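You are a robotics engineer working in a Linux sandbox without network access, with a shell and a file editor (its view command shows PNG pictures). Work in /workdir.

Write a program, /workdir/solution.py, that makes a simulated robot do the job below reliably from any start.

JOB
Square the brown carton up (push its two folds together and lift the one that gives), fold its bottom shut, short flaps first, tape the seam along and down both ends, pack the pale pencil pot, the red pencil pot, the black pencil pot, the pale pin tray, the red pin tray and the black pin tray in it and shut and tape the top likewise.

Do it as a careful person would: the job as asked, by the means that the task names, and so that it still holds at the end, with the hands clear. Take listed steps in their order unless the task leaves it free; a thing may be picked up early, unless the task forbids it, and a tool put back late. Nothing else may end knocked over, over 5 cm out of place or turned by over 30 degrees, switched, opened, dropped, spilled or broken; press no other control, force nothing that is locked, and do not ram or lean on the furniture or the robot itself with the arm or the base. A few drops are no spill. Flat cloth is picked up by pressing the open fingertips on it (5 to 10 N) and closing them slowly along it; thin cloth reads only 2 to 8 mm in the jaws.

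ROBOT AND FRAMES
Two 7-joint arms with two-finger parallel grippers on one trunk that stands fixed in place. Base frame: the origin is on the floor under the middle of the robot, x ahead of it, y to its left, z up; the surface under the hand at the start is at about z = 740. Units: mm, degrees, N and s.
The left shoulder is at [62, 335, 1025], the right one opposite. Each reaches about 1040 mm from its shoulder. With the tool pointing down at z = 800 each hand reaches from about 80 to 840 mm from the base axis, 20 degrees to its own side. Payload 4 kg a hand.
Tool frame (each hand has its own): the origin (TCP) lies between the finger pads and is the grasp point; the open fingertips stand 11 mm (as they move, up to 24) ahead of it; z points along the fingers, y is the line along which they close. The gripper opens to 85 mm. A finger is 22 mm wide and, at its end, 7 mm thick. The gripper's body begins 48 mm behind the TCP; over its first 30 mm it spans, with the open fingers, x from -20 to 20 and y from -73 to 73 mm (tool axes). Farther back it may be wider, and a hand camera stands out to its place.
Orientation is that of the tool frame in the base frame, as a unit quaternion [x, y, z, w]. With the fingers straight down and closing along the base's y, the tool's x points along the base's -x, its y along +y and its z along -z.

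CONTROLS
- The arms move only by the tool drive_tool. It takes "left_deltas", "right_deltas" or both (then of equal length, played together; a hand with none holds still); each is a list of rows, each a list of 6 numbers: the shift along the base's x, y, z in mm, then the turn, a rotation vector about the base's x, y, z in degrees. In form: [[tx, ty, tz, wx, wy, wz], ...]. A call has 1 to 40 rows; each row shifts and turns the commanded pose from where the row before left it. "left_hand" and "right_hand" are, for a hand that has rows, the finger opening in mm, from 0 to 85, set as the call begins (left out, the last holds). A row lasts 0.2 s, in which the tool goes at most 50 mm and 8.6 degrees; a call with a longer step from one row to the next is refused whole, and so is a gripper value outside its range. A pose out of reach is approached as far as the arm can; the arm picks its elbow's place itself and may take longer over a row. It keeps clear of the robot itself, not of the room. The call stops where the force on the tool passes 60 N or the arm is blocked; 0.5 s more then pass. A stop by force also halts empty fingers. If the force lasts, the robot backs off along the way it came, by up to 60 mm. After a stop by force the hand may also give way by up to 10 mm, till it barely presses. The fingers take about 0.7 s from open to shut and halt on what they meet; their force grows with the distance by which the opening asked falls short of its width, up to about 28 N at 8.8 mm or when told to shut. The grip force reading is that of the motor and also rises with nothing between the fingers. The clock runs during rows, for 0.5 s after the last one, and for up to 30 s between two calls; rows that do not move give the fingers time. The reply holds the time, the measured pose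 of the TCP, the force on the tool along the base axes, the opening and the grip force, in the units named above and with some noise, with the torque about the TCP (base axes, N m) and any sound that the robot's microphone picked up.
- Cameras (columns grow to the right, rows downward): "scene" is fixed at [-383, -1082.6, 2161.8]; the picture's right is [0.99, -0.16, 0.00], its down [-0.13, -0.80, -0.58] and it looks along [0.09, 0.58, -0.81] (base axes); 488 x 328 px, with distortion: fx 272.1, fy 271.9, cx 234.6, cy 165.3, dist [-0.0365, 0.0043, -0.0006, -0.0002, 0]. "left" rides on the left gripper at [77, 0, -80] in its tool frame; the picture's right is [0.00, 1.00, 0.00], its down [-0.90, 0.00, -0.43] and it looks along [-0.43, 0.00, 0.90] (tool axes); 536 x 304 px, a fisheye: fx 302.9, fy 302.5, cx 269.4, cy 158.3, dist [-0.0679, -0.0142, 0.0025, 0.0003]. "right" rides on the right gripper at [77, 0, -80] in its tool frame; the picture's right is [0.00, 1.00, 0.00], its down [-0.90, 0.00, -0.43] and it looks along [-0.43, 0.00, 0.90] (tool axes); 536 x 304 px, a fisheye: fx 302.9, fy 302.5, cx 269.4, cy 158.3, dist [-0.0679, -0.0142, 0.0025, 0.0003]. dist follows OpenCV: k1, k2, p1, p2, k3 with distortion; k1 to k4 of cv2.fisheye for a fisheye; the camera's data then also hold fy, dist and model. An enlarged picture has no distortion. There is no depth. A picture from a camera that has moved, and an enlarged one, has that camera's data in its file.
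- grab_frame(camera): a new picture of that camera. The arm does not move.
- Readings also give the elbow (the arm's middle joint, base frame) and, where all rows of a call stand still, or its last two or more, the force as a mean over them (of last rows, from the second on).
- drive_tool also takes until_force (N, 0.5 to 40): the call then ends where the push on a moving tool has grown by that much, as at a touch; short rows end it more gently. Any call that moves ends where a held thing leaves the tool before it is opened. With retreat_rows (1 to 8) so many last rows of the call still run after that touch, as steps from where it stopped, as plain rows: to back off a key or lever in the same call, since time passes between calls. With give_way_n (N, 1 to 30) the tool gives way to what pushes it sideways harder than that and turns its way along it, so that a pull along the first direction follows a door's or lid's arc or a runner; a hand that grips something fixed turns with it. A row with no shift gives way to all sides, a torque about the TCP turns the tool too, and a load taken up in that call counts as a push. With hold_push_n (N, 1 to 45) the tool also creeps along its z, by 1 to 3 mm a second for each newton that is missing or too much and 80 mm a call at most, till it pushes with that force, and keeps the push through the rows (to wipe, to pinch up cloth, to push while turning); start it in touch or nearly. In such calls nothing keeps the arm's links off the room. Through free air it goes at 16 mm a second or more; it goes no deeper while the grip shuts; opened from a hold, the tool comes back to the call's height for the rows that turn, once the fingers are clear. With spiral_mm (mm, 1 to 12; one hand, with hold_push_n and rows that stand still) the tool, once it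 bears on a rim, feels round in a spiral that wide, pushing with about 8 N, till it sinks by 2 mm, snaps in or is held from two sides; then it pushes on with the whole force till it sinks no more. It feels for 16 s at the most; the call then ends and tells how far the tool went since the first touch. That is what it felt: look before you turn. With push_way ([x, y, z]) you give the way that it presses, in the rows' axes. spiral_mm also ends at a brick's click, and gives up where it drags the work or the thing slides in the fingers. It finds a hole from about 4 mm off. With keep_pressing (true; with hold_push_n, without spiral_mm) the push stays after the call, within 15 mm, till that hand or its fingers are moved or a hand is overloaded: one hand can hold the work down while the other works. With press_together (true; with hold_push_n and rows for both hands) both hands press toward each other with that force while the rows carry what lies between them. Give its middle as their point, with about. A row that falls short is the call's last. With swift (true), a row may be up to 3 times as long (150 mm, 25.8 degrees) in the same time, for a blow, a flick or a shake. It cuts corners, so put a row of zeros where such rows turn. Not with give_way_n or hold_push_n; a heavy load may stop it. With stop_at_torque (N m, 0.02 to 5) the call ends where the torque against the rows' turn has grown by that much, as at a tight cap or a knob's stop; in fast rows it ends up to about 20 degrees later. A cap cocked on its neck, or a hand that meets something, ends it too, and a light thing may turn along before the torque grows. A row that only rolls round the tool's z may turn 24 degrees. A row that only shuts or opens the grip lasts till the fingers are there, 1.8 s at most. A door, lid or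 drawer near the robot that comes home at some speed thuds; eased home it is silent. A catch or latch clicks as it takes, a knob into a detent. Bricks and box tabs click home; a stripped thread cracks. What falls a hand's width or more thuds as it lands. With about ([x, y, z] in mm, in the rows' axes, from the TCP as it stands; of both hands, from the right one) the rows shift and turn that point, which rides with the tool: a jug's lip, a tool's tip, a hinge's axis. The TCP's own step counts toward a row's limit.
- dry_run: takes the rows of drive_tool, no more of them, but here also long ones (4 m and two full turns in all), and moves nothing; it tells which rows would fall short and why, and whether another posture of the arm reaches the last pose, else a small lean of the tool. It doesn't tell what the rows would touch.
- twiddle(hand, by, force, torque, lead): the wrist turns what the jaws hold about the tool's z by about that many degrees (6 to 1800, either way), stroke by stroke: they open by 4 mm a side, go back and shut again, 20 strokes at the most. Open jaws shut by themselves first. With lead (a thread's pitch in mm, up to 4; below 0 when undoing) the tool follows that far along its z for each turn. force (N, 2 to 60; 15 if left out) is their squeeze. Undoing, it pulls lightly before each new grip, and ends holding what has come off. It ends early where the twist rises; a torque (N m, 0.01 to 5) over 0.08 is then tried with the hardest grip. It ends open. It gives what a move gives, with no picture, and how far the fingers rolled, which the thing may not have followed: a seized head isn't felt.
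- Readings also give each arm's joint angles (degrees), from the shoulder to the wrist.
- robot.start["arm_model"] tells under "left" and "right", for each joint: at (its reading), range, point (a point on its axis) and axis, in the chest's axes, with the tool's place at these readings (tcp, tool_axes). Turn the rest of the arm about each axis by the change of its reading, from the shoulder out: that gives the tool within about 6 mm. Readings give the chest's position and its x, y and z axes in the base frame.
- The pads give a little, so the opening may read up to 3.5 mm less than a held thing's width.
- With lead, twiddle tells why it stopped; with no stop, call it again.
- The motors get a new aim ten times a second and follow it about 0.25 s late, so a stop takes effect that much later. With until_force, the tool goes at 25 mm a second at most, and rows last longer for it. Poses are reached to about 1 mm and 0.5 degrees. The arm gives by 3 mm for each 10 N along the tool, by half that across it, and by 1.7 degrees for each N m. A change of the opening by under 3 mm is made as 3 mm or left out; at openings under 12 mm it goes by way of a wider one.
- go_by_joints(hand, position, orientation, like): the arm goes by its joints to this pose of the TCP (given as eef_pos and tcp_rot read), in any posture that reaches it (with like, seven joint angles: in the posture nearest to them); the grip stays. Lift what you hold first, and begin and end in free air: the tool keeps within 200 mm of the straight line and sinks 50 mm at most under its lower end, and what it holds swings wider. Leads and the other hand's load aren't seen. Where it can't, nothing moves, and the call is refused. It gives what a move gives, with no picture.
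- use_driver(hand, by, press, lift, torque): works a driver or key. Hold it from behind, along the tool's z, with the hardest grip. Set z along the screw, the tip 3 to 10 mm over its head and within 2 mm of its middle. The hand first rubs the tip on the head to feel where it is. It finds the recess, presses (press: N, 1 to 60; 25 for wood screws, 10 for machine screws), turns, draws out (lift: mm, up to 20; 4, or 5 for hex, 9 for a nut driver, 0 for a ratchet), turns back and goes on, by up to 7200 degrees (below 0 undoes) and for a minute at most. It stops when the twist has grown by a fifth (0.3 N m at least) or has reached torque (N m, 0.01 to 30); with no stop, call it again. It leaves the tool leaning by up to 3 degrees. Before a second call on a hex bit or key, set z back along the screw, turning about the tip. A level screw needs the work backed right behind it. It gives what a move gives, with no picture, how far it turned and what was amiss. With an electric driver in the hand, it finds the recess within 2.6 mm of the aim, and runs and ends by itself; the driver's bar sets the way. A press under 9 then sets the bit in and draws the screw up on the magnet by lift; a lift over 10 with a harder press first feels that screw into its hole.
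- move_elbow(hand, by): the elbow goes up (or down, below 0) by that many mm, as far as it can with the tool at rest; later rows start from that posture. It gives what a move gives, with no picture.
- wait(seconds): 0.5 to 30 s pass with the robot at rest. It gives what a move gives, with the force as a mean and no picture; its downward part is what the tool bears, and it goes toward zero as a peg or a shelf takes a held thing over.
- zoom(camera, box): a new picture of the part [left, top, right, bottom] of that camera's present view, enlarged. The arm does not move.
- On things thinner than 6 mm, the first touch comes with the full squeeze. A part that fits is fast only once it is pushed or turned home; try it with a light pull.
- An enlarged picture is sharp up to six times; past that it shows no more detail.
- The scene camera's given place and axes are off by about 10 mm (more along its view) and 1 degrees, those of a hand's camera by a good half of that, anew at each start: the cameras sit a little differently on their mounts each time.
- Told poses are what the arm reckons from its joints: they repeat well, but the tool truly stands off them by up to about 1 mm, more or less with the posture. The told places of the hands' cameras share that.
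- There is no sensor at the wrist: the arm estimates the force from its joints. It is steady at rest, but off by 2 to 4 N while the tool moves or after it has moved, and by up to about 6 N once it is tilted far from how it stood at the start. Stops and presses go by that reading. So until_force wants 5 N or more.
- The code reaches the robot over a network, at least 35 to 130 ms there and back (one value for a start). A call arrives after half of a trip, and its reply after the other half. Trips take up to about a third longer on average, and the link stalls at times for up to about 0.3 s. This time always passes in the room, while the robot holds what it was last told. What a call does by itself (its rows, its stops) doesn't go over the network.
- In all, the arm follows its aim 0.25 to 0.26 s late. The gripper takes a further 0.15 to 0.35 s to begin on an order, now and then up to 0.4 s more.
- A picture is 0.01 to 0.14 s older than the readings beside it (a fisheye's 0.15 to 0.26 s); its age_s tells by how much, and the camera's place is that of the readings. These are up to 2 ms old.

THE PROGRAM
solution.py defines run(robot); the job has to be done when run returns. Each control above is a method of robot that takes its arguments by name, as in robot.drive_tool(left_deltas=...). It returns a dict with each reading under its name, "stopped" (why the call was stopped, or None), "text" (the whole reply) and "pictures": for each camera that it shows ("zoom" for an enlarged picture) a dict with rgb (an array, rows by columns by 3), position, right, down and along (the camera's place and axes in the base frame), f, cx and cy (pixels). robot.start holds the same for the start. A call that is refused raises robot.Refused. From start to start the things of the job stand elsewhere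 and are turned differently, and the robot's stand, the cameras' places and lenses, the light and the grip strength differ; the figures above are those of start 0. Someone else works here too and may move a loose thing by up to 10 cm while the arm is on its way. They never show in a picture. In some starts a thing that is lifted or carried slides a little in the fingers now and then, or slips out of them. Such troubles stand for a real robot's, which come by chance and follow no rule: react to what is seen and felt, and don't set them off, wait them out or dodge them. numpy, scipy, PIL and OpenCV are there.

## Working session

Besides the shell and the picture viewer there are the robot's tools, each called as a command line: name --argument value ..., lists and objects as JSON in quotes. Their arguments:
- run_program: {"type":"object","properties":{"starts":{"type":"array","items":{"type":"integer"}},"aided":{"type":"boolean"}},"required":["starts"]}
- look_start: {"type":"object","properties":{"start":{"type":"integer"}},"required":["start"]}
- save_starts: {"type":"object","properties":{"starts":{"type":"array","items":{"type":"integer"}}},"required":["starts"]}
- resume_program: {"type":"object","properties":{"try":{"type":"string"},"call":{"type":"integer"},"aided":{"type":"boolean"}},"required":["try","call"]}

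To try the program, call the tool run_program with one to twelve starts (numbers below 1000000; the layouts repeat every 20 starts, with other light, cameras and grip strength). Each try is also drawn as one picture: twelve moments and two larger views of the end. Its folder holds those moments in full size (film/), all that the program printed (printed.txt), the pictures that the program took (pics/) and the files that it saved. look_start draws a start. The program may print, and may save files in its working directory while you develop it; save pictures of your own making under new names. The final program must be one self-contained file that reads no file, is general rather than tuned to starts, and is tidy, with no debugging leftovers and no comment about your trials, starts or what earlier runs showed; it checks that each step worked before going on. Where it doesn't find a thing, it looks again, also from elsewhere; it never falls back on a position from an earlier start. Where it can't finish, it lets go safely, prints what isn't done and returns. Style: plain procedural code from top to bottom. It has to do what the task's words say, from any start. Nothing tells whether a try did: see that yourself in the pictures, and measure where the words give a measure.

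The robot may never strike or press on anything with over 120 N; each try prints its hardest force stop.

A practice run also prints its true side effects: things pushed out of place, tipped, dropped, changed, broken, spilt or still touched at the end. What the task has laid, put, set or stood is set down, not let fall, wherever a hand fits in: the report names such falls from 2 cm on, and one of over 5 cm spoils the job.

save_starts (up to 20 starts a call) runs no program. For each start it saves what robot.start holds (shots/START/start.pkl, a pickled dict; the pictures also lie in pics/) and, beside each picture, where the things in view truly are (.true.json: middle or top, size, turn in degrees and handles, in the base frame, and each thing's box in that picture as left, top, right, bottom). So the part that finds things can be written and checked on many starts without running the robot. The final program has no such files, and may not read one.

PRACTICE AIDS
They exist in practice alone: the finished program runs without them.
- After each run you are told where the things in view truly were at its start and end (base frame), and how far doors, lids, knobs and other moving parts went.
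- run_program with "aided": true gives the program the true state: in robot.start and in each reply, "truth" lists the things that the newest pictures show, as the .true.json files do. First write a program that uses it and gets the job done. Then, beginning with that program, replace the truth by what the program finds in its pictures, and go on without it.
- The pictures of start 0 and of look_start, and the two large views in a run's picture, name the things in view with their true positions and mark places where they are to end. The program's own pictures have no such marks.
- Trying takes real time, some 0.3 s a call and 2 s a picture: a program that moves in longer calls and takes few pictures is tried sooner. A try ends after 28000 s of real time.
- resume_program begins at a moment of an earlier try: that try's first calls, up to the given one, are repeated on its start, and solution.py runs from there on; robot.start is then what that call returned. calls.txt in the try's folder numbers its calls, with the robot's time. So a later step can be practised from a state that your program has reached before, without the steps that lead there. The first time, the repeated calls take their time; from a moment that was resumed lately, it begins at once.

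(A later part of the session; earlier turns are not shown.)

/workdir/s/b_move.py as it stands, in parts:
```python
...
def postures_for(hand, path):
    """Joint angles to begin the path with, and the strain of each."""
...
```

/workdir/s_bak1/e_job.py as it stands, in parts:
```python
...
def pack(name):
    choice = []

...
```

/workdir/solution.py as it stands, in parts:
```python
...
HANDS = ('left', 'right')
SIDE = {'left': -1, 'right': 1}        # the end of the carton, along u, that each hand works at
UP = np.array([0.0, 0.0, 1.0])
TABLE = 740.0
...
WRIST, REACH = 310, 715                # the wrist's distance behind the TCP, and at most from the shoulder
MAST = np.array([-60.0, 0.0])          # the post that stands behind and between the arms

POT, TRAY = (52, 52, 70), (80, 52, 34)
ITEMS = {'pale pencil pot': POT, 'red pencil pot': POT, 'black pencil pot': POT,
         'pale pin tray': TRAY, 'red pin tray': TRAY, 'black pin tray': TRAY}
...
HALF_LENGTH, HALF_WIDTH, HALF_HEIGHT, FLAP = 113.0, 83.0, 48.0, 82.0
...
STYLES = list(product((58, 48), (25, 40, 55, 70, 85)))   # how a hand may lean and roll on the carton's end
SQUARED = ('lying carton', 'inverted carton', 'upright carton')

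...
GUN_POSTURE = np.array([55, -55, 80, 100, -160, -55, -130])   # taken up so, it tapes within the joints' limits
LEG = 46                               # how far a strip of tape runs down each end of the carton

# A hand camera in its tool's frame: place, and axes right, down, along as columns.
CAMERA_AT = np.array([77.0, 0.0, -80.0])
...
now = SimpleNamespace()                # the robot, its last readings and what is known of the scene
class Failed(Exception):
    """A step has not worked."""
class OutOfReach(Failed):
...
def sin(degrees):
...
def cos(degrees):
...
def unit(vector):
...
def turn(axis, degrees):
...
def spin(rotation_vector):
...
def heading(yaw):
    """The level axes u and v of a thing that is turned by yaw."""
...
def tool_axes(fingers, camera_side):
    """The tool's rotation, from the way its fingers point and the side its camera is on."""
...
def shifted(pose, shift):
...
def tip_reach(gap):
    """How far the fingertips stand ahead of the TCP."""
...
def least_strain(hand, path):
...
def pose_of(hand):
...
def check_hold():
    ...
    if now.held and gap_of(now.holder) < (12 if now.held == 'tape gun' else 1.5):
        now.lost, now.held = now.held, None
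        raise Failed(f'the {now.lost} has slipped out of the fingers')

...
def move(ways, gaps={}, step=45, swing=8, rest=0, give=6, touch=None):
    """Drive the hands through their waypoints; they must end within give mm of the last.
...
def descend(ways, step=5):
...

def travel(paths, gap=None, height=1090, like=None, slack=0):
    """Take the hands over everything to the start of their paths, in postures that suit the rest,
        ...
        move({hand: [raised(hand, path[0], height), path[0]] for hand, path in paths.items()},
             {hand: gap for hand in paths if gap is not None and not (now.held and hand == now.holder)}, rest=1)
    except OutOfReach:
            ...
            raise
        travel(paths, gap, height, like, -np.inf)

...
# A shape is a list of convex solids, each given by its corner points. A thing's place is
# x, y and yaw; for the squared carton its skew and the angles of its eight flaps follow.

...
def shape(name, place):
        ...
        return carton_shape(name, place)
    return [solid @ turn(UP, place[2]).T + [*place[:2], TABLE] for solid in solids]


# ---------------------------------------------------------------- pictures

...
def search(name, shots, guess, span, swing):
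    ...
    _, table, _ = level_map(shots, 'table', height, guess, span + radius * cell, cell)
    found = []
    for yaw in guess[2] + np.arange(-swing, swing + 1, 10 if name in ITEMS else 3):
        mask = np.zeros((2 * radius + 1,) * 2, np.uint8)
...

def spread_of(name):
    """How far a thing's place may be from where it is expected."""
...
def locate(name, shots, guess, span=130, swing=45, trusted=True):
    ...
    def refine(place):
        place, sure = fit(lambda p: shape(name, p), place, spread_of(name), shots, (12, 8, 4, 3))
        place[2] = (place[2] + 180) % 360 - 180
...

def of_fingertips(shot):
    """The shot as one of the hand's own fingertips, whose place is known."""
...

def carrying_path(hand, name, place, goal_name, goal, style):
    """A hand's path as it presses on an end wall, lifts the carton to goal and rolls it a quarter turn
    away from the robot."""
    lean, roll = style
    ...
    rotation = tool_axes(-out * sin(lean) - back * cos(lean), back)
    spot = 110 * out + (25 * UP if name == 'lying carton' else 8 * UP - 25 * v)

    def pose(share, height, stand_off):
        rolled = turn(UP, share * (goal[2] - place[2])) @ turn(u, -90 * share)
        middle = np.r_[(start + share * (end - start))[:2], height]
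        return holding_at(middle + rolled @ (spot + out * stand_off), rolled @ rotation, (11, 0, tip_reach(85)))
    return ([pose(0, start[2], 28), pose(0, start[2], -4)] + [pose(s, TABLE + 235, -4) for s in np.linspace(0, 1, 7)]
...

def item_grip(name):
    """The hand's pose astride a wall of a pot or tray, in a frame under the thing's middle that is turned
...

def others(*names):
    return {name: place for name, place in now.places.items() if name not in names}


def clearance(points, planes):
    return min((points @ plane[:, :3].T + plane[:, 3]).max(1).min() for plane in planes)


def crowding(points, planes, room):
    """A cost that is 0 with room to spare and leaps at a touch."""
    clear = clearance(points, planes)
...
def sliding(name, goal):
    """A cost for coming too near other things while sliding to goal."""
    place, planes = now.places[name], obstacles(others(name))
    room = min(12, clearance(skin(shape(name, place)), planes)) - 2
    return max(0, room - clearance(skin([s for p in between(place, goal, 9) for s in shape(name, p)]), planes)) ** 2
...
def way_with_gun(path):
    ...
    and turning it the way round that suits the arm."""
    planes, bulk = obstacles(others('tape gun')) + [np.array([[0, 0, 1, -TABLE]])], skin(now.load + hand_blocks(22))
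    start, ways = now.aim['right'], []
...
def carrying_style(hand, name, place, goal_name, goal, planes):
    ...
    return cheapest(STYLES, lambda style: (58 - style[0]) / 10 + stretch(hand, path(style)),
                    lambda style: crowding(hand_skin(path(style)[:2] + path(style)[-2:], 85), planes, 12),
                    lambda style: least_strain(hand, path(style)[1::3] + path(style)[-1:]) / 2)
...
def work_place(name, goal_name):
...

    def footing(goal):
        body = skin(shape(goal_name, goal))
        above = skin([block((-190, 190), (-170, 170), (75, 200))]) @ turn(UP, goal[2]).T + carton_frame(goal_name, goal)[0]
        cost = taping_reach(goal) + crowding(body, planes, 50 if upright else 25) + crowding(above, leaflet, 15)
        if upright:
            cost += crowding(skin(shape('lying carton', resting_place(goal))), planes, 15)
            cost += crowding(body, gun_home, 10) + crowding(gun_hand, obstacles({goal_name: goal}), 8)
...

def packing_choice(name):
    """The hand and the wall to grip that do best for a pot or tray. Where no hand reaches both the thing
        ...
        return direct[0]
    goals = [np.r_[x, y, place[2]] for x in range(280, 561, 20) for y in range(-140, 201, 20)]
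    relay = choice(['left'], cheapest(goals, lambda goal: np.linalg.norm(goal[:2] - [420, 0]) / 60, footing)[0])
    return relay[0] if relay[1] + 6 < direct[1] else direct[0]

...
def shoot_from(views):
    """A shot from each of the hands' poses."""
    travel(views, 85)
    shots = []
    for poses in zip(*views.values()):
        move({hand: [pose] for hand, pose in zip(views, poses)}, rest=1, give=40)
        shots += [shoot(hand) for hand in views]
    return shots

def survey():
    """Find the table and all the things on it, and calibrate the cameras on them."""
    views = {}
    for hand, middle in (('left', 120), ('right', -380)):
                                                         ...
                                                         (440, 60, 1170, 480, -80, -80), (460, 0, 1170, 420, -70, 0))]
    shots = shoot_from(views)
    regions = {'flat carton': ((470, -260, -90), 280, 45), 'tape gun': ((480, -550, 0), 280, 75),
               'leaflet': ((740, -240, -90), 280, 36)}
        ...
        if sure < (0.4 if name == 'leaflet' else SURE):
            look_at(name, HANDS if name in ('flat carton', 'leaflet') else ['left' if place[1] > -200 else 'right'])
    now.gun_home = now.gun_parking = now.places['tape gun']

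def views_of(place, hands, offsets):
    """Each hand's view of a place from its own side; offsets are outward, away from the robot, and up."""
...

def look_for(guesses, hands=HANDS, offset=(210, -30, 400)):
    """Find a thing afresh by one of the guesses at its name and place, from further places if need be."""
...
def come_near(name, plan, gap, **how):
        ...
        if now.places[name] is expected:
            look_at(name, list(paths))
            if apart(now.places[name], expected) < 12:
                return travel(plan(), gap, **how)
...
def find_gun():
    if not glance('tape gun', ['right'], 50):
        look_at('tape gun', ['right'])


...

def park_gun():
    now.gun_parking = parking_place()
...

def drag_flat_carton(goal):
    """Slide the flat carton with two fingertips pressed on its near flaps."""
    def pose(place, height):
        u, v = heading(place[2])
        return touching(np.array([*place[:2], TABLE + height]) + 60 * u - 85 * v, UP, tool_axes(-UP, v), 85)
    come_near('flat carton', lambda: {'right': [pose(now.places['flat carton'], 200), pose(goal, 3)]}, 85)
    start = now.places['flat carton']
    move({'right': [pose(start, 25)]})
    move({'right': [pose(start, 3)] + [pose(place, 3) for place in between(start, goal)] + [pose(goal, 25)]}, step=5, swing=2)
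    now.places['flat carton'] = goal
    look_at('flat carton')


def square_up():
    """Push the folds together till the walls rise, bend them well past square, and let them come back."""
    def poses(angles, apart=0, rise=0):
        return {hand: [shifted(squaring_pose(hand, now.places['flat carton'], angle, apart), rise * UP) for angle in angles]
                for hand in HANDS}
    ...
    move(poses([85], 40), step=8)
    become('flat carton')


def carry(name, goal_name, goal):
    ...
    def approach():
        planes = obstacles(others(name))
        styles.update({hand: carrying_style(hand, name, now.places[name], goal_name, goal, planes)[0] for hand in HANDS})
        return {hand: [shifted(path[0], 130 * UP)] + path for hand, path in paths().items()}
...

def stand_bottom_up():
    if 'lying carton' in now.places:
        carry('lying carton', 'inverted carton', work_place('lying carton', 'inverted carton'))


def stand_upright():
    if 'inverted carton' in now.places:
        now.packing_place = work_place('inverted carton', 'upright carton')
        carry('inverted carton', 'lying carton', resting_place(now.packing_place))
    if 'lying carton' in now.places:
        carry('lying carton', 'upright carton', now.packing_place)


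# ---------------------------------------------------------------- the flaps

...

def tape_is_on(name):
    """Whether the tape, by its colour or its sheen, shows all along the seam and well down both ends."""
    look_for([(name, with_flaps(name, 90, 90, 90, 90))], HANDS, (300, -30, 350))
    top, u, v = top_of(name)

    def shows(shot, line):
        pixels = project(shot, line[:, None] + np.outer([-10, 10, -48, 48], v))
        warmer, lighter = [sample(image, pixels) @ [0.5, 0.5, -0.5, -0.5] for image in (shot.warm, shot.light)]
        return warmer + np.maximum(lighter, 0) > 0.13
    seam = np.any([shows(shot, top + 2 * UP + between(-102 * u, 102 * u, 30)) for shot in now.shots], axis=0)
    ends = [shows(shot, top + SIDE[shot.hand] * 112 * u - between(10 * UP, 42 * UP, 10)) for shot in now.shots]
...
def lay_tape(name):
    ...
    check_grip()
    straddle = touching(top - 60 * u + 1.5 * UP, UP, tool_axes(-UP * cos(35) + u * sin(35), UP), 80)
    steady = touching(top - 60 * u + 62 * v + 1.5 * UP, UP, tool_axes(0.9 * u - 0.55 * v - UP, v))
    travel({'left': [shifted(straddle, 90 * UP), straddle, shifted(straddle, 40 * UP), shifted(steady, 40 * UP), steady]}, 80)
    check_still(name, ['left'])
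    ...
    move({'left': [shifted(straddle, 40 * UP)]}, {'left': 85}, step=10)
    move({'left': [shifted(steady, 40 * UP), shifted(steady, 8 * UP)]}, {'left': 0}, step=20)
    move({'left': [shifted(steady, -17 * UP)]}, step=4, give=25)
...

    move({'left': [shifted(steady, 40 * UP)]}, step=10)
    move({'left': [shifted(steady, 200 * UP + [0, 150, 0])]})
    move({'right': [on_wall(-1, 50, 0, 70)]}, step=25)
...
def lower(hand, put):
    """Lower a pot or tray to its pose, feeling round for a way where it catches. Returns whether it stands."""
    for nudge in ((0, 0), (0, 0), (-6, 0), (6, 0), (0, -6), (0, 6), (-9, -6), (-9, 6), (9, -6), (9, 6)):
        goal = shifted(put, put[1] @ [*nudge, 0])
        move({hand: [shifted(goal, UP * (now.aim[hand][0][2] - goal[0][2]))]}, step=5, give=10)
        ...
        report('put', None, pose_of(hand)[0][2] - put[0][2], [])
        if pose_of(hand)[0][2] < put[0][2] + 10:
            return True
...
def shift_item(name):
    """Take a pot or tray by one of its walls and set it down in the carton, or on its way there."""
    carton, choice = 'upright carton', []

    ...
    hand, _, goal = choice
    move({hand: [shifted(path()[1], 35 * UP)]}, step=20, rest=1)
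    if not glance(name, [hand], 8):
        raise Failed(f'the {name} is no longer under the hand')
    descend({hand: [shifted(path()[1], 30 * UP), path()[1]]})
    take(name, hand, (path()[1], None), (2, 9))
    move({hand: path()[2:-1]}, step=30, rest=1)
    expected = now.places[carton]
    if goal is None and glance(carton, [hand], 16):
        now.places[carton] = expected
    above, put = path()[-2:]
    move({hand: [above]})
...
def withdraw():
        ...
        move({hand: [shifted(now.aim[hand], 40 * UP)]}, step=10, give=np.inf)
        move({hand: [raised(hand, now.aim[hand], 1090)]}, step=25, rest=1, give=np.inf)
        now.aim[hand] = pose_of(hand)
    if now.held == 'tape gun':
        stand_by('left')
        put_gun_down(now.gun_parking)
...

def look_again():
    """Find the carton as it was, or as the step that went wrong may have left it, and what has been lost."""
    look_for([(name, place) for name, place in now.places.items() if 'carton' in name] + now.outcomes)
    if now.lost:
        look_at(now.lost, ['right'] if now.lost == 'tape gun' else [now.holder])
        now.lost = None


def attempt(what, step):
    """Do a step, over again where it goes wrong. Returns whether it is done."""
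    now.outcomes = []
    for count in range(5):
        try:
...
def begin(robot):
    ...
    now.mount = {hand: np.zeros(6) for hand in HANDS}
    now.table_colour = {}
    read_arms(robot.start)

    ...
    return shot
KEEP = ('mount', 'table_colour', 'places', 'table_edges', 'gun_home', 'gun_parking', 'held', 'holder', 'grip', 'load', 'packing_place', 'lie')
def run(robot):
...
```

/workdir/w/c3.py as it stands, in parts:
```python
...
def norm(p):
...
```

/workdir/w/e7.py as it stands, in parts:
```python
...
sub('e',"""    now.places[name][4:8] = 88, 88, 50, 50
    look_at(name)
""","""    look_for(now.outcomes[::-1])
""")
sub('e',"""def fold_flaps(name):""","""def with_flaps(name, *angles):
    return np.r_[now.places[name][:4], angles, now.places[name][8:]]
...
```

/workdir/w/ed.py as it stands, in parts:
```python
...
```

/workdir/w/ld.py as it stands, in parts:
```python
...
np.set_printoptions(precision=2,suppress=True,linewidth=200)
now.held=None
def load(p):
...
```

```bash
cd /workdir/w; cp -r ../s ../s_bak5; cat > e1.py <<'E'
exec(open('ed.py').read())
# ---- constants
sub('a',"LEG = 46  ","""HANDLE_END = np.array([-128.0, -17, 2])
LEG = 46  """)
sub('a',"# A hand camera in its","""# The ways in which a thing that has fallen may lie, as rotation vectors from upright.
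ON_SIDE, ON_LONG_SIDE, UPSIDE_DOWN = (0, 90, 0), (90, 0, 0), (0, 180, 0)
LIES = {'tape gun': [(180, 0, 0), (90, -5, 5), (-89, -16, -16)]}
LIES.update({name: [ON_SIDE] + [ON_LONG_SIDE] * (size is TRAY) for name, size in ITEMS.items()})

# A hand camera in its""")
sub('a',"MAST = np","TABLE_TOP = np.array([[0, 0, 1, -TABLE]])\nMAST = np")
sub('a',"SQUARED = (","SPREAD = 66                            # the fingers' gap as they press on the carton's end\nSQUARED = (")
# ---- shapes
sub('c',"""# x, y and yaw; for the squared carton its skew and the angles of its eight flaps follow.""",
"""# x, y and yaw. For the squared carton its skew and the angles of its eight flaps follow,
# for a thing that has fallen over the way it lies.""")
sub('c',"""    return [solid @ turn(UP, place[2]).T + [*place[:2], TABLE] for solid in solids]
""","""    if len(place) > 3:
        solids = [(solid - np.vstack(solids)[:, 2].mean() * UP) @ spin(place[3:]).T for solid in solids]
        solids = [solid - np.vstack(solids)[:, 2].min() * UP for solid in solids]
    return [solid @ turn(UP, place[2]).T + [*place[:2], TABLE] for solid in solids]
""")
subfn('c','spread_of','''
def spread_of(name, place):
    """How far a thing's place may be from where it is expected."""
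    if name in SQUARED:
        return np.array([20, 20, 15, 0.5 if name == 'upright carton' else 8] + [15] * 4 + [3] * 4)
    return np.array([20, 20, 15, 0.3, 0.3, 0.3])[:len(place)]
''')
sub('c',"spread_of(name), shots","spread_of(name, place), shots")
sub('c',"""    found = []
    for yaw in guess[2]""","""    if name == now.lost:
        for solid in [solid for thing in others(name).items() for solid in shape(*thing)]:
            cv2.fillConvexPoly(colour, cv2.convexHull(((solid - grid[0, 0])[:, :2] / cell).astype(np.int32)), 0)
    found = []
    for yaw in guess[2]""")
subfn('d','others','')
sub('c',"# ---------------------------------------------------------------- pictures",'''def others(*names):
    return {name: place for name, place in now.places.items() if name not in names}


def carton():
    """The name that the carton goes by, as it now lies or stands."""
    return next(name for name in now.places if 'carton' in name)


# ---------------------------------------------------------------- pictures''')
sub('c',"def of_fingertips(shot):",'''def tape_shows(shot, line, across):
    """At which points of the line a strip of tape stands out, by its colour or its sheen."""
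    pixels = project(shot, line[:, None] + np.outer([-10, 10, -48, 48], across))
    warmer, lighter = [sample(image, pixels) @ [0.5, 0.5, -0.5, -0.5] for image in (shot.warm, shot.light)]
    return warmer + np.maximum(lighter, 0) > 0.13


def taped_ends(name, place, shots):
    """How much of the tape's legs each shot shows on the carton's end, next to the flaps that are shut."""
    middle, axes = carton_frame(name, place)
    legs = np.outer(np.linspace(6, 38, 10), axes[:, 2] * (1 if place[4] > 45 else -1))
    return np.array([tape_shows(shot, middle + SIDE[shot.hand] * 112 * axes[:, 0] + legs, axes[:, 1]).mean()
                     for shot in shots])


def of_fingertips(shot):''')
# ---- planning
sub('d','''def carrying_path(hand, name, place, goal_name, goal, style):
    """A hand's path as it presses on an end wall, lifts the carton to goal and rolls it a quarter turn
    away from the robot."""''','''def dragging_pose(place, away, height):
    """Two fingertips over the flat carton, that far from its middle line."""
    u, v = heading(place[2])
    return touching(np.array([*place[:2], TABLE + height]) + 60 * u + away * v, UP, tool_axes(-UP, v), 85)


def carrying_path(hand, name, place, goal_name, goal, style):
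    """A hand's path as it presses on an end wall and lifts the carton to goal. To give it a new attitude,
    it rolls it a quarter turn away from the robot."""''')
sub('d',"8 * UP - 25 * v)","2 * UP - 25 * v)")
sub('d',"turn(u, -90 * share)","turn(u, -90 * share * (goal_name != name))")
sub('d',"(11, 0, tip_reach(85)))","(11, 0, tip_reach(SPREAD)))")
sub('d',"hand_skin(path(style)[:2] + path(style)[-2:], 85), planes, 12)","hand_skin(path(style)[:2] + path(style)[-2:], SPREAD),\n                                           planes + [TABLE_TOP], 12)")
sub('d',"[np.array([[0, 0, 1, -TABLE]])]","[TABLE_TOP]")
sub('d',"def item_grip(name):",'''def steadying_poses(name, place):
    """The left hand's poses that hold the long flaps down for the tape: astride the seam, and beside it."""
    middle, axes = carton_frame(name, place)
    u, v, _ = axes.T
    spot = middle + (HALF_HEIGHT + 1.5) * UP - 60 * u
    return (touching(spot, UP, tool_axes(-UP * cos(35) + u * sin(35), UP), 80),
            touching(spot + 62 * v, UP, tool_axes(0.9 * u - 0.55 * v - UP, v)))


def overturning_path(place, goal):
    """The hand's path as it lifts the overturned gun by the end of its handle till it hangs, and the path
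    that lays it down at goal, right side up, its nose trailing on the table."""
    def arc(pose, nose, angles):
        return [shifted(pose, 282 * (nose * (1 - cos(angle)) + UP * sin(angle))) for angle in angles]
    nose = heading(place[2])[0]
    pick = on_lying_gun(place, (HANDLE_END * [1, -1, 1], tool_axes(-UP, np.array([-1.0, 0, 0]))))
    put = on_lying_gun(goal, (HANDLE_END, gun_grip(50)[1]))
    up, down = arc(pick, nose, np.linspace(0, 80, 9)), arc(put, heading(goal[2])[0], np.linspace(90, 0, 16))
    return [shifted(pick, 100 * UP), *up, shifted(up[-1], 50 * UP), shifted(down[0], 45 * UP)], down


def tipping_path(name, goal, leans, flip):
    """From above a fallen pot or tray, gripped across its width, to goal. On the way the hand's lean changes
    so that the side that lay ahead comes on top."""
    def pose(place, lean):
        u = heading(place[2])[0]
        fingers = u * sin(lean) - UP * cos(lean)
        return shape(name, place)[0].mean(0) - 15 * fingers, tool_axes(fingers, flip * (u * cos(lean) + UP * sin(lean)))
    pick, put = pose(now.places[name], leans[0]), pose(tipped(goal, leans), leans[1])
    return [shifted(pick, 110 * UP), pick, shifted(pick, 110 * UP), shifted(put, 110 * UP), put]


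def tipped(place, leans):
    """The place of a fallen pot or tray once the hand has changed its lean so, seen from the hand's side."""
    if leans[0] == leans[1]:
        return place
    return np.r_[place[:3], Rotation.from_matrix(spin([0, -90, 0]) @ spin(place[3:])).as_rotvec(degrees=True)]


def item_grip(name):''')
sub('d',"        if upright:\n            cost += crowding(skin(shape('lying","        cost += stretch('left', [shifted(pose, 40 * UP) for pose in steadying_poses(goal_name, goal)])\n        if upright:\n            cost += crowding(skin(shape('lying")
sub('d',"def packing_choice(name):",'''def open_place(name, room):
    """A place within both hands' reach for a pot or tray, with that much room round it if there is any."""
    planes = obstacles(others(name))

    def footing(goal):
        body = skin(shape(name, goal))
        return crowding(body, planes, room) + max(0, overhang(body) + 40) ** 2
    goals = [np.r_[x, y, now.places[name][2:]] for x in range(280, 561, 20) for y in range(-140, 201, 20)]
    return cheapest(goals, lambda goal: np.linalg.norm(goal[:2] - [420, 0]) / 60, footing)[0]


def tipping_choice(name):
    """The hand, the goal, the leans and the camera's side that do best to give a fallen pot or tray a quarter
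    turn. Where it lies too close to something for that, it is only moved."""
    planes, place = obstacles(others(name)), open_place(name, 110)
    options = [(hand, np.r_[place[:2], yaw, place[3:]], *way) for hand in HANDS for yaw in range(-180, 180, 30)
               for way in (((-20, 70), 1), ((-45, 45), 1), ((-45, 45), -1), ((0, 0), 1), ((0, 0), -1))]
    return cheapest(options, lambda option: 20 * (option[2] == (0, 0)) + stretch(option[0], tipping_path(name, *option[1:])),
                    lambda option: crowding(hand_skin(tipping_path(name, *option[1:]), 72), planes, 15),
                    lambda option: least_strain(option[0], tipping_path(name, *option[1:])))[0]


def packing_choice(name):''')
sub('d',"""
    def footing(goal):
        body = skin(shape(name, goal))
        return crowding(body, planes, 50) + max(0, overhang(body) + 40) ** 2
    direct""","""    direct""")
sub('d',"""    goals = [np.r_[x, y, place[2]] for x in range(280, 561, 20) for y in range(-140, 201, 20)]
    relay = choice(['left'], cheapest(goals, lambda goal: np.linalg.norm(goal[:2] - [420, 0]) / 60, footing)[0])
""","""    relay = choice(['left'], open_place(name, 50))
""")
sub('d',"    place, planes = now.places[name], obstacles(others(name))\n    quarters","    planes = obstacles(others(name))\n    quarters")
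# ---- moving
sub('b',"def travel(paths, gap=None, height=1090, like=None, slack=0):","def travel(paths, gap=None, height=1090, like=None, give=6, slack=0):")
sub('b',"hand == now.holder)}, rest=1)","hand == now.holder)}, rest=1, give=give)")
sub('b',"travel(paths, gap, height, like, -np.inf)","travel(paths, gap, height, like, give, -np.inf)")
sub('b',"        now.lost, now.held = now.held, None\n","        now.lost, now.held, now.lost_at = now.held, None, pose_of(now.holder)[0]\n")
# ---- looking
sub('e',"    travel(views, 85)\n","    travel(views, 85, give=120)\n")
sub('e',"rest=1, give=40)\n        shots","rest=1, give=np.inf)\n        shots")
sub('e','''def survey():
    """Find the table and all the things on it, and calibrate the cameras on them."""
    views = {}''','''def shoot_whole_table():
    views = {}''')
sub('e','''    shots = shoot_from(views)
    regions''','''    return shoot_from(views)


def survey():
    """Find the table and all the things on it, and calibrate the cameras on them."""
    shots = shoot_whole_table()
    regions''')
sub('e',"""            look_at(name, HANDS if name in ('flat carton', 'leaflet') else ['left' if place[1] > -200 else 'right'])""","            look_at(name)")
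subfn('e','views_of','''
def views_of(name, place, offsets):
    """Views of a thing; offsets are outward, away from the robot, and up. Each hand looks at the carton from
    its own side, while the nearer hand alone looks at a small thing, more from above."""
    u, v = heading(place[2] if name in SQUARED else -90)
    hands = [HANDS[int(place[1] < -50)]] if name in LIES else HANDS
    middle = np.array([*place[:2], TABLE + 60])
    return {hand: [view_pose(middle + SIDE[hand] * (out - 190 * (name in LIES)) * u + away * v + up * UP, middle - 25 * v, -v)
                   for out, away, up in offsets] for hand in hands}
''')
subfn('e','look_for','''
def look_for(guesses, offset=(210, -30, 400)):
    """Find a thing afresh by the best of the guesses at its name and place, from further places if need be."""
    def rank(name, place, sure):
        """The taped carton looks much the same whichever way up it is, but for where the tape is."""
        return sure + (0.3 * taped_ends(name, place, now.shots).max() if name in SQUARED and place[4:].max() > 60 else 0)
    for offsets, span in (([offset], 130), ([(130, -110, 520), (280, 40, 460)], 280), (None, 600)):
        views, found = offsets and views_of(*guesses[0], offsets), []
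        for hand in set(HANDS) - set(views or HANDS):
            stand_by(hand)
        now.shots = shoot_from(views) if views else shoot_whole_table()
        for name, guess in guesses:
            found.append((name, *locate(name, now.shots, guess, span, 180 if name in LIES else 45)))
            report(*found[-1], now.shots)
            if name in LIES and found[-1][2] > 0.92:
                break
        name, place, sure = max(found, key=lambda entry: rank(*entry))
        if sure >= (0.4 if name == 'leaflet' else 0.72 if name != now.lost or not views else 0.82):
            now.places = others(*dict(guesses)) | {name: place}
            return name
    raise Failed(f'the {name} is not to be found')
''')
subfn('e','look_at','''
def look_at(name):
    place = now.places[name]
    lies = [np.r_[place[:3], lie] for lie in [()] + LIES.get(name, [])]
    look_for([(name, guess) for guess in [place] + lies[len(place) == 3:] * (name in LIES)])
''')
sub('e',"            look_at(name, list(paths))\n","            look_at(name)\n            if len(now.places[name]) != len(expected):\n                raise Failed(f'the {name} has fallen over')\n")
subfn('e','become','')
sub('e',"        look_at('tape gun', ['right'])\n","        look_at('tape gun')\n        if len(now.places['tape gun']) > 3:\n            raise Failed('the tape gun has fallen over')\n")
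sub('e',"def park_gun():",'''def push_gun_over():
    """Push the gun, which stands on its edge, over on to its plate."""
    def path():
        place = now.places['tape gun']
        top = shape('tape gun', place)[0].mean(0) + 58 * UP
        way = unit(turn(UP, place[2]) @ spin(place[3:]) @ -UP * [1, 1, 0])
        rotation = tool_axes(-UP, np.cross(way, UP) * np.sign(way[1]))
        return [(top + along * way + rise * UP, rotation) for along, rise in ((-60, 110), (-60, 0), (45, 0), (45, 110))]
    come_near('tape gun', lambda: {'right': path()}, 0)
    descend({'right': path()[1:2]})
    move({'right': path()[2:]}, step=8)


def turn_gun_over():
    """Lift the gun, which lies on its roll, till it hangs, and lay it down on its plate."""
    def paths():
        return overturning_path(now.places['tape gun'], now.gun_parking)
    come_near('tape gun', lambda: {'right': sum(paths(), [])}, 45)
    up, down = paths()
    descend({'right': up[1:2]})
    take('tape gun', 'right', None, (16, 27))
    move({'right': up[2:]}, step=20, swing=6, rest=3)
    move({'right': [shifted(down[0], -30 * UP)]}, step=4, rest=1, touch=6)
    lower_by = down[0][0] - now.aim['right'][0]
    move({'right': [shifted(pose, -lower_by * share) for pose, share in zip(down, np.linspace(1, 0, len(down)))]},
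         step=12, rest=1)
    release_gun(now.gun_parking)


def right_gun():
    """Get the gun to lie on its plate, if it has fallen otherwise."""
    for _ in range(3):
        if len(now.places['tape gun']) == 3:
            return
        stand_by('left')
        if now.places['tape gun'][3] > 135:
            turn_gun_over()
        else:
            push_gun_over()
        look_at('tape gun')
    raise Failed('the tape gun does not come to lie on its plate')


def park_gun():''')
subfn('e','drag_flat_carton','''
def drag_flat_carton(goal):
    """Slide the flat carton with two fingertips pressed on it."""
    def path(away):
        start = now.places['flat carton']
        return ([dragging_pose(start, away, height) for height in (200, 25)]
                + [dragging_pose(place, away, 3) for place in between(start, goal)] + [dragging_pose(goal, away, 25)])
    planes = obstacles(others('flat carton'))
    away = cheapest(range(-85, 86, 17), lambda away: (away + 85) / 100 + stretch('right', path(away)),
                    lambda away: crowding(hand_skin(path(away), 85), planes, 15),
                    lambda away: least_strain('right', path(away)))[0]
    come_near('flat carton', lambda: {'right': path(away)}, 85)
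    move({'right': path(away)[1:2]})
    move({'right': path(away)[2:]}, step=5, swing=2)
    now.places['flat carton'] = goal
    look_at('flat carton')
''')
sub('e',"    become('flat carton')\n","""    if look_for(now.outcomes + [('flat carton', now.places['flat carton'])]) == 'flat carton':
        raise Failed('the carton has fallen flat again')
""")
subfn('e','carry','''
def attitudes(place):
    """The four ways up that the carton may be once its bottom is taped."""
    return [(name, carton_at(*place[:3], **{end: (90,) * 4})) for name, end in (
        ('lying carton', 'lower'), ('upright carton', 'lower'), ('lying carton', 'upper'), ('inverted carton', 'upper'))]


def carry(goal_name, goal):
    """Take the carton between both hands to goal."""
    def paths():
        ends = name, now.places[name], goal_name, goal
        return {hand: carrying_path(hand, *ends, styles[hand]) for hand in HANDS}

    def approach():
        planes = obstacles(others(name))
        styles.update({hand: carrying_style(hand, name, now.places[name], goal_name, goal, planes)[0] for hand in HANDS})
        return {hand: [shifted(path[0], 130 * UP)] + path for hand, path in paths().items()}
    name, styles = carton(), {}
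    come_near(name, approach, SPREAD)
    descend({hand: path[:1] for hand, path in paths().items()})
    now.outcomes = attitudes(goal) if now.places[name][4:].max() > 60 else [(goal_name, goal), (name, now.places[name])]
    for first, last, step in ((1, 2, 6), (2, 10, 18), (10, 11, 5), (11, 12, 6)):
        move({hand: path[first:last] for hand, path in paths().items()}, step=step, swing=5, give=12)
        report('carry', None, 0, [])
    if look_for(now.outcomes) != goal_name or apart(now.places[goal_name], goal) > 60:
        raise Failed('the carton has not come along')
''')
subfn('e','stand_bottom_up','''
def stand_bottom_up():
    carry('inverted carton', work_place(carton(), 'inverted carton'))
''')
subfn('e','stand_upright','''
def stand_upright():
    if carton() == 'lying carton' and now.places[carton()][4] > 45:
        stand_bottom_up()
    if carton() == 'inverted carton':
        now.packing_place = work_place(carton(), 'upright carton')
        carry('lying carton', resting_place(now.packing_place))
    carry('upright carton', now.packing_place)
''')
subfn('e','tape_is_on','''
def tape_is_on(name):
    """Whether the tape shows all along the seam and well down both ends."""
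    look_for([(name, with_flaps(name, 90, 90, 90, 90))], (300, -30, 350))
    top, u, v = top_of(name)
    seam = np.any([tape_shows(shot, top + 2 * UP + between(-102 * u, 102 * u, 30), v) for shot in now.shots], axis=0)
    ends = taped_ends(name, now.places[name], now.shots)
    report('tape', np.array([seam.mean(), *ends]), 0, [])
    return seam.mean() > 0.9 and ends.min() > 0.75
''')
sub('e',"""    straddle = touching(top - 60 * u + 1.5 * UP, UP, tool_axes(-UP * cos(35) + u * sin(35), UP), 80)
    steady = touching(top - 60 * u + 62 * v + 1.5 * UP, UP, tool_axes(0.9 * u - 0.55 * v - UP, v))
""","    straddle, steady = steadying_poses(name, now.places[name])\n")
sub('e',"{'left': 0}, step=20)","{'left': 0}, step=20, give=25)")
sub('e',"    move({'left': [shifted(steady, 40 * UP)]}, step=10)\n    move({'left': [shifted(steady, 200 * UP + [0, 150, 0])]})","    move({'left': [shifted(steady, 40 * UP)]}, step=10, give=25)\n    move({'left': [shifted(steady, 200 * UP + [0, 150, 0])]}, give=np.inf)")
# ---- packing
sub('e',"    for nudge in ((0, 0), (0, 0), (-6, 0), (6, 0), (0, -6), (0, 6), (-9, -6), (-9, 6), (9, -6), (9, 6)):\n",
"    for count, nudge in enumerate([(0, 0), (0, 0), (-6, 0), (6, 0), (0, -6), (0, 6), *product((-9, 9), (-6, 6))]):\n")
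sub('e',"put[0][2] + 10:","put[0][2] + (26 if count else 8):")
sub('e',"""    descend({hand: [shifted(path()[1], 30 * UP), path()[1]]})
""","""    if move({hand: [shifted(path()[1], 30 * UP), path()[1]]}, step=5, rest=1, touch=8):
        if name in now.fallen:
            now.places[name] = np.r_[now.places[name], UPSIDE_DOWN]
            return
        raise Failed('something is in the way of the fingers')
""")
sub('e',"move({hand: [shifted(path()[1], 35 * UP)]}, step=20, rest=1)","move({hand: [shifted(path()[1], 52 * UP)]}, step=20, rest=1)")
sub('e',"[shifted(path()[1], 30 * UP), path()[1]]}, step=5","path()[1:2]}, step=5")
sub('e',"carton, choice = 'upright carton', []","choice = []")
sub('e',"""    expected = now.places[carton]
    if goal is None and glance(carton, [hand], 16):
        now.places[carton] = expected
""","""    expected = now.places[carton()]
    if goal is None and glance(carton(), [hand], 16):
        now.places[carton()] = expected
""")
subfn('e','pack','''
def tip_item(name):
    """Give a pot or tray that has fallen over a quarter turn toward standing open side up."""
    hand, goal, leans, flip = tipping_choice(name)
    stand_by(other(hand))
    come_near(name, lambda: {hand: tipping_path(name, goal, leans, flip)}, 72, height=1020)
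    path = tipping_path(name, goal, leans, flip)
    descend({hand: path[1:2]})
    take(name, hand, (path[1], None), (27, 56))
    move({hand: path[2:-1]}, step=25, swing=6)
    move({hand: [shifted(path[-1], -4 * UP)]}, step=5, rest=1, touch=6, give=10)
    now.held, place = None, tipped(goal, leans)
    set_fingers(hand, 72)
    move({hand: path[-2:-1]}, step=15)
    opening = turn(UP, place[2]) @ spin(place[3:]) @ UP
    if leans[0] != leans[1]:
        place = place[:3] if opening[2] > 0.5 else np.r_[place[:2], np.degrees(np.arctan2(*opening[1::-1])), ON_SIDE]
    now.places[name] = place
    look_at(name)


def pack(name):
    for _ in range(9):
        if len(now.places[name]) > 3:
            tip_item(name)
        else:
            shift_item(name)
        if name not in now.places:
            return
    raise Failed(f'the {name} does not get into the carton')
''')
sub('e',"""    if now.held == 'tape gun':
        stand_by('left')""","""    if now.held == 'tape gun' and now.grip is None:
        move({'right': [shifted(now.aim['right'], -400 * UP)]}, step=5, touch=10, give=np.inf)
        now.lost, now.lost_at = 'tape gun', pose_of('right')[0]
        release_gun(now.gun_parking)
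    elif now.held == 'tape gun':
        stand_by('left')""")
subfn('e','look_again','''
def look_again():
    """Find the carton as it was, or as the step that went wrong may have left it, and what has been lost."""
    look_for([(carton(), now.places[carton()])] + now.outcomes)
    if now.lost:
        now.fallen.add(now.lost)
        place = now.places[now.lost]
        now.places[now.lost] = np.r_[(place[:2] + now.lost_at[:2]) / 2, place[2]]
        look_at(now.lost)
        now.lost = None
    right_gun()
''')
sub('e',"    now.table_colour = {}\n","    now.table_colour, now.fallen = {}, set()\n")
sub('v',"KEEP = (","KEEP = ('fallen', ")
E
python3 e1.py; cd ..; python3 w/mk.py 18; python3 -m pyflakes solution.py 2>&1 | head; sed -i 's/^now.held=None/now.held=now.lost=None/' w/ld.py; cat > w/q.py <<'E'
exec(open('ld.py').read())
print(Rotation.from_matrix(turn([1,0,0],-90)@turn(UP,-21)).as_rotvec(degrees=True),Rotation.from_matrix(turn([1,0,0],90)@turn(UP,7)).as_rotvec(degrees=True))
for f in ('073_start10/v022','073_start10/v024','073_start5/v022','073_start5/v024','073_start8/v019','073_start8/v021','073_start16/v024','073_start16/v022'):
    n,p,sh=load(f); 
    if n not in SQUARED or len(sh)<2: print(f,n); continue
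    t=time.time(); out=''
    for name,g in attitudes(p):
        pl,sure=locate(name,sh,g); out+=' | %s %d %.2f %s'%(name[:3],pl[4]>45,sure,taped_ends(name,pl,sh))
    print(f,n,out,'%.0fs'%(time.time()-t))
for f in sorted(glob.glob('/workdir/runs/073_start0/v03[3-7]_red*.png')):
    n,p,sh=load('073_start0/'+f.split('/')[-1][:4]); print([(l,)+tuple(np.round(x,2) for x in locate(n,sh,np.r_[p[:3],l],130,180)) for l in [(),ON_SIDE]])
E
cd w; python3 q.py
```

```text
python3.13: No module named pyflakes
[-88.9  -16.48 -16.48] [89.88 -5.5   5.5 ]
073_start10/v022 lying carton  | lyi 0 0.96 [0.3 0. ] | upr 0 0.95 [1. 1.] | lyi 1 0.16 [1. 0.] | inv 1 0.18 [1. 1.] 4s
073_start10/v024 upright carton  | lyi 0 0.85 [0.  0.2] | upr 0 0.90 [0. 0.] | lyi 1 0.98 [1. 1.] | inv 1 0.61 [0.  0.6] 4s
073_start5/v022 lying carton  | lyi 0 0.95 [1. 1.] | upr 0 0.90 [0. 0.] | lyi 1 0.34 [0.2 0.2] | inv 1 0.75 [0. 0.] 4s
073_start5/v024 upright carton  | lyi 0 0.78 [0.9 0. ] | upr 0 0.95 [1. 1.] | lyi 1 0.37 [0. 0.] | inv 1 0.90 [0. 0.] 5s
073_start8/v019 lying carton  | lyi 0 0.93 [1. 1.] | upr 0 0.76 [0. 0.] | lyi 1 0.87 [0. 0.] | inv 1 0.69 [0. 0.] 5s
073_start8/v021 upright carton  | lyi 0 0.39 [0.4 0. ] | upr 0 0.94 [1. 1.] | lyi 1 0.77 [0. 1.] | inv 1 0.88 [0. 0.] 5s
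073_start16/v024 lying carton  | lyi 0 0.89 [0.8 1. ] | upr 0 0.74 [0. 0.] | lyi 1 0.35 [0.4 0.3] | inv 1 0.76 [0. 1.] 5s
073_start16/v022 inverted carton  | lyi 0 0.64 [0. 0.] | upr 0 0.94 [0. 0.] | lyi 1 0.97 [0. 0.] | inv 1 0.92 [1. 0.] 4s
[((), array([ 338.22, -196.41,  149.05]), np.float64(0.62)), ((0, 90, 0), array([ 330.92, -191.79,  148.85,   -0.  ,   90.  ,   -0.  ]), np.float64(0.97))]
[((), array([ 338.26, -196.53,  148.84]), np.float64(0.67)), ((0, 90, 0), array([ 330.99, -191.86,  148.75,   -0.  ,   90.  ,   -0.  ]), np.float64(0.98))]
[((), array([ 338.02, -196.81,  149.5 ]), np.float64(0.76)), ((0, 90, 0), array([ 331.01, -192.06,  149.02,   -0.  ,   90.  ,   -0.  ]), np.float64(0.99))]
[((), array([ 338.22, -196.56,  149.06]), np.float64(0.66)), ((0, 90, 0), array([ 330.81, -191.72,  148.92,    0.  ,   90.  ,   -0.  ]), np.float64(1.0))]
```

```bash
cd /workdir/w; cat > e1.py <<'E'
exec(open('ed.py').read())
sub('e',"taped_ends(name, place, now.shots).max()","taped_ends(name, place, now.shots).mean()")
E
python3 e1.py; cat > lint.py <<'E'
import ast,builtins,re
src=''.join(open(f'/workdir/s/{f}.py').read() for f in ('a_head','b_move','c_see','d_plan','e_job'))
t=ast.parse(src); defined=set(dir(builtins))|{'report'}
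for n in ast.walk(t):
    if isinstance(n,(ast.FunctionDef,ast.ClassDef)): defined.add(n.name)
    elif isinstance(n,ast.arg): defined.add(n.arg)
    elif isinstance(n,ast.Name) and isinstance(n.ctx,ast.Store): defined.add(n.id)
    elif isinstance(n,ast.alias): defined.add((n.asname or n.name).split('.')[0])
    elif isinstance(n,ast.ExceptHandler) and n.name: defined.add(n.name)
used={n.id for n in ast.walk(t) if isinstance(n,ast.Name) and isinstance(n.ctx,ast.Load)}
print('undefined',used-defined)
print('unused',[n.name for n in t.body if isinstance(n,ast.FunctionDef) and n.name not in used],[x.id for n in t.body if isinstance(n,ast.Assign) for tt in n.targets for x in ast.walk(tt) if isinstance(x,ast.Name) and x.id not in used])
print('long',[(i+1,len(l)) for i,l in enumerate(src.splitlines()) if len(l)>125], len(src.splitlines()))
sig={n.name:n for n in t.body if isinstance(n,ast.FunctionDef)}
for n in ast.walk(t):
    if isinstance(n,ast.Call) and isinstance(n.func,ast.Name) and n.func.id in sig:
        a=sig[n.func.id].args
        if any(isinstance(x,ast.Starred) for x in n.args) or a.vararg or any(k.arg is None for k in n.keywords): continue
        names=[x.arg for x in a.args]; need=len(names)-len(a.defaults)
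        if len(n.args)>len(names) or len(n.args)+sum(k.arg in names[:need] for k in n.keywords)<need or (not a.kwarg and any(k.arg not in names for k in n.keywords)): print('call',n.func.id,n.lineno)
E
python3 lint.py; cat > q.py <<'E'
exec(open('ld.py').read())
state('073_start0',9); name='red pencil pot'; now.places[name]=np.array([330.8,-191.7,148.9,0,90,0])
for p in ([330.8,-191.7,148.9,0,90,0],[330.8,-191.7,-31.1,0,90,0],[330.8,-191.7,-31.1,0,180,0]):
    now.places[name]=np.array(p); t=time.time(); c=tipping_choice(name); print(c,'%.0fs'%(time.time()-t), least_strain(c[0],tipping_path(name,*c[1:])), tipped(c[1],c[2]))
    for q in tipping_path(name,*c[1:]): print('  ',q[0],q[1][:,2],q[1][:,0])
state('073_start18',5)
for yaw in (0,75,170,-100):
    up,down=overturning_path(np.array([580,-644,yaw,180,0,0.]),now.gun_parking); P,c=postures_for('right',up+down); print(yaw,c.min().round(1),P[c.argmin()].round(),up[1][0],up[-2][0],down[0][0],down[-1][0])
E
python3 q.py; for r in 0 1 18; do grep -n "slipped" ../runs/073_start$r/log.txt | head -1 | cut -c1-40; done; grep -h " 610.1 \| 348.1 \| 340.5 " ../runs/073_start{0,1,18}/calls.txt
```

```text
undefined set()
unused ['run'] []
long [(232, 126), (975, 126), (1151, 126), (1577, 126)] 1786
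('left', array([ 340.,  120., -120.,    0.,   90.,    0.]), (-20, 70), 1) 1s 3.5140893219627123 [ 340.  120. -120.    0.    0.    0.]
   [ 326.41 -189.05  890.1 ] [ 0.29 -0.18 -0.94] [-0.8   0.49 -0.34]
   [ 326.41 -189.05  780.1 ] [ 0.29 -0.18 -0.94] [-0.8   0.49 -0.34]
   [ 326.41 -189.05  890.1 ] [ 0.29 -0.18 -0.94] [-0.8   0.49 -0.34]
   [347.05 132.21 890.13] [-0.47 -0.81 -0.34] [-0.17 -0.3   0.94]
   [347.05 132.21 780.13] [-0.47 -0.81 -0.34] [-0.17 -0.3   0.94]
('left', array([340., 120.,  30.,   0.,  90.,   0.]), (0, 0), -1) 2s 2.30226400752596 [340. 120.  30.   0.  90.   0.]
   [ 330.8 -191.7  891. ] [ 0. -0. -1.] [-0.86  0.52  0.  ]
   [ 330.8 -191.7  781. ] [ 0. -0. -1.] [-0.86  0.52  0.  ]
   [ 330.8 -191.7  891. ] [ 0. -0. -1.] [-0.86  0.52  0.  ]
   [340. 120. 891.] [ 0.  0. -1.] [-0.87 -0.5   0.  ]
   [340. 120. 781.] [ 0.  0. -1.] [-0.87 -0.5   0.  ]
('left', array([340., 120.,  60.,   0., 180.,   0.]), (0, 0), -1) 2s 2.2441811398952334 [340. 120.  60.   0. 180.   0.]
   [ 330.8 -191.7  900. ] [ 0. -0. -1.] [-0.86  0.52  0.  ]
   [ 330.8 -191.7  790. ] [ 0. -0. -1.] [-0.86  0.52  0.  ]
   [ 330.8 -191.7  900. ] [ 0. -0. -1.] [-0.86  0.52  0.  ]
   [340. 120. 900.] [ 0.  0. -1.] [-0.5  -0.87  0.  ]
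   [340. 120. 790.] [ 0.  0. -1.] [-0.5  -0.87  0.  ]
0 127.8 [ -28.   35.   14.   92.  -10.   54. -134.] [ 452. -627.  771.] [ 685.03 -627.   1098.72] [ 759.72 -737.25 1053.  ] [ 489.85 -655.42  771.  ]
75 1.9 [-43.  54.  -1.  53.   1.  73. -63.] [ 530.45 -763.24  771.  ] [ 590.76 -538.15 1098.72] [ 759.72 -737.25 1053.  ] [ 489.85 -655.42  771.  ]
170 200.0 [-16.  28. -50.  79.  21.  82. 146.] [ 703.1  -682.97  771.  ] [ 473.61 -642.5  1098.72] [ 759.72 -737.25 1053.  ] [ 489.85 -655.42  771.  ]
-100 59.7 [-14.  47.  10.  69. 172. -65. -76.] [ 618.97 -520.9   771.  ] [ 578.5  -750.39 1098.72] [ 759.72 -737.25 1053.  ] [ 489.85 -655.42  771.  ]
59:!! 610 pack:1509>shift_item:1493>move
39:!! 348 tape_seam:1453>lay_tape:1447>c
37:!! 340 tape_seam:1453>lay_tape:1448>p
210 610.1 s drive_tool
122 348.1 s drive_tool
114 340.5 s drive_tool
```

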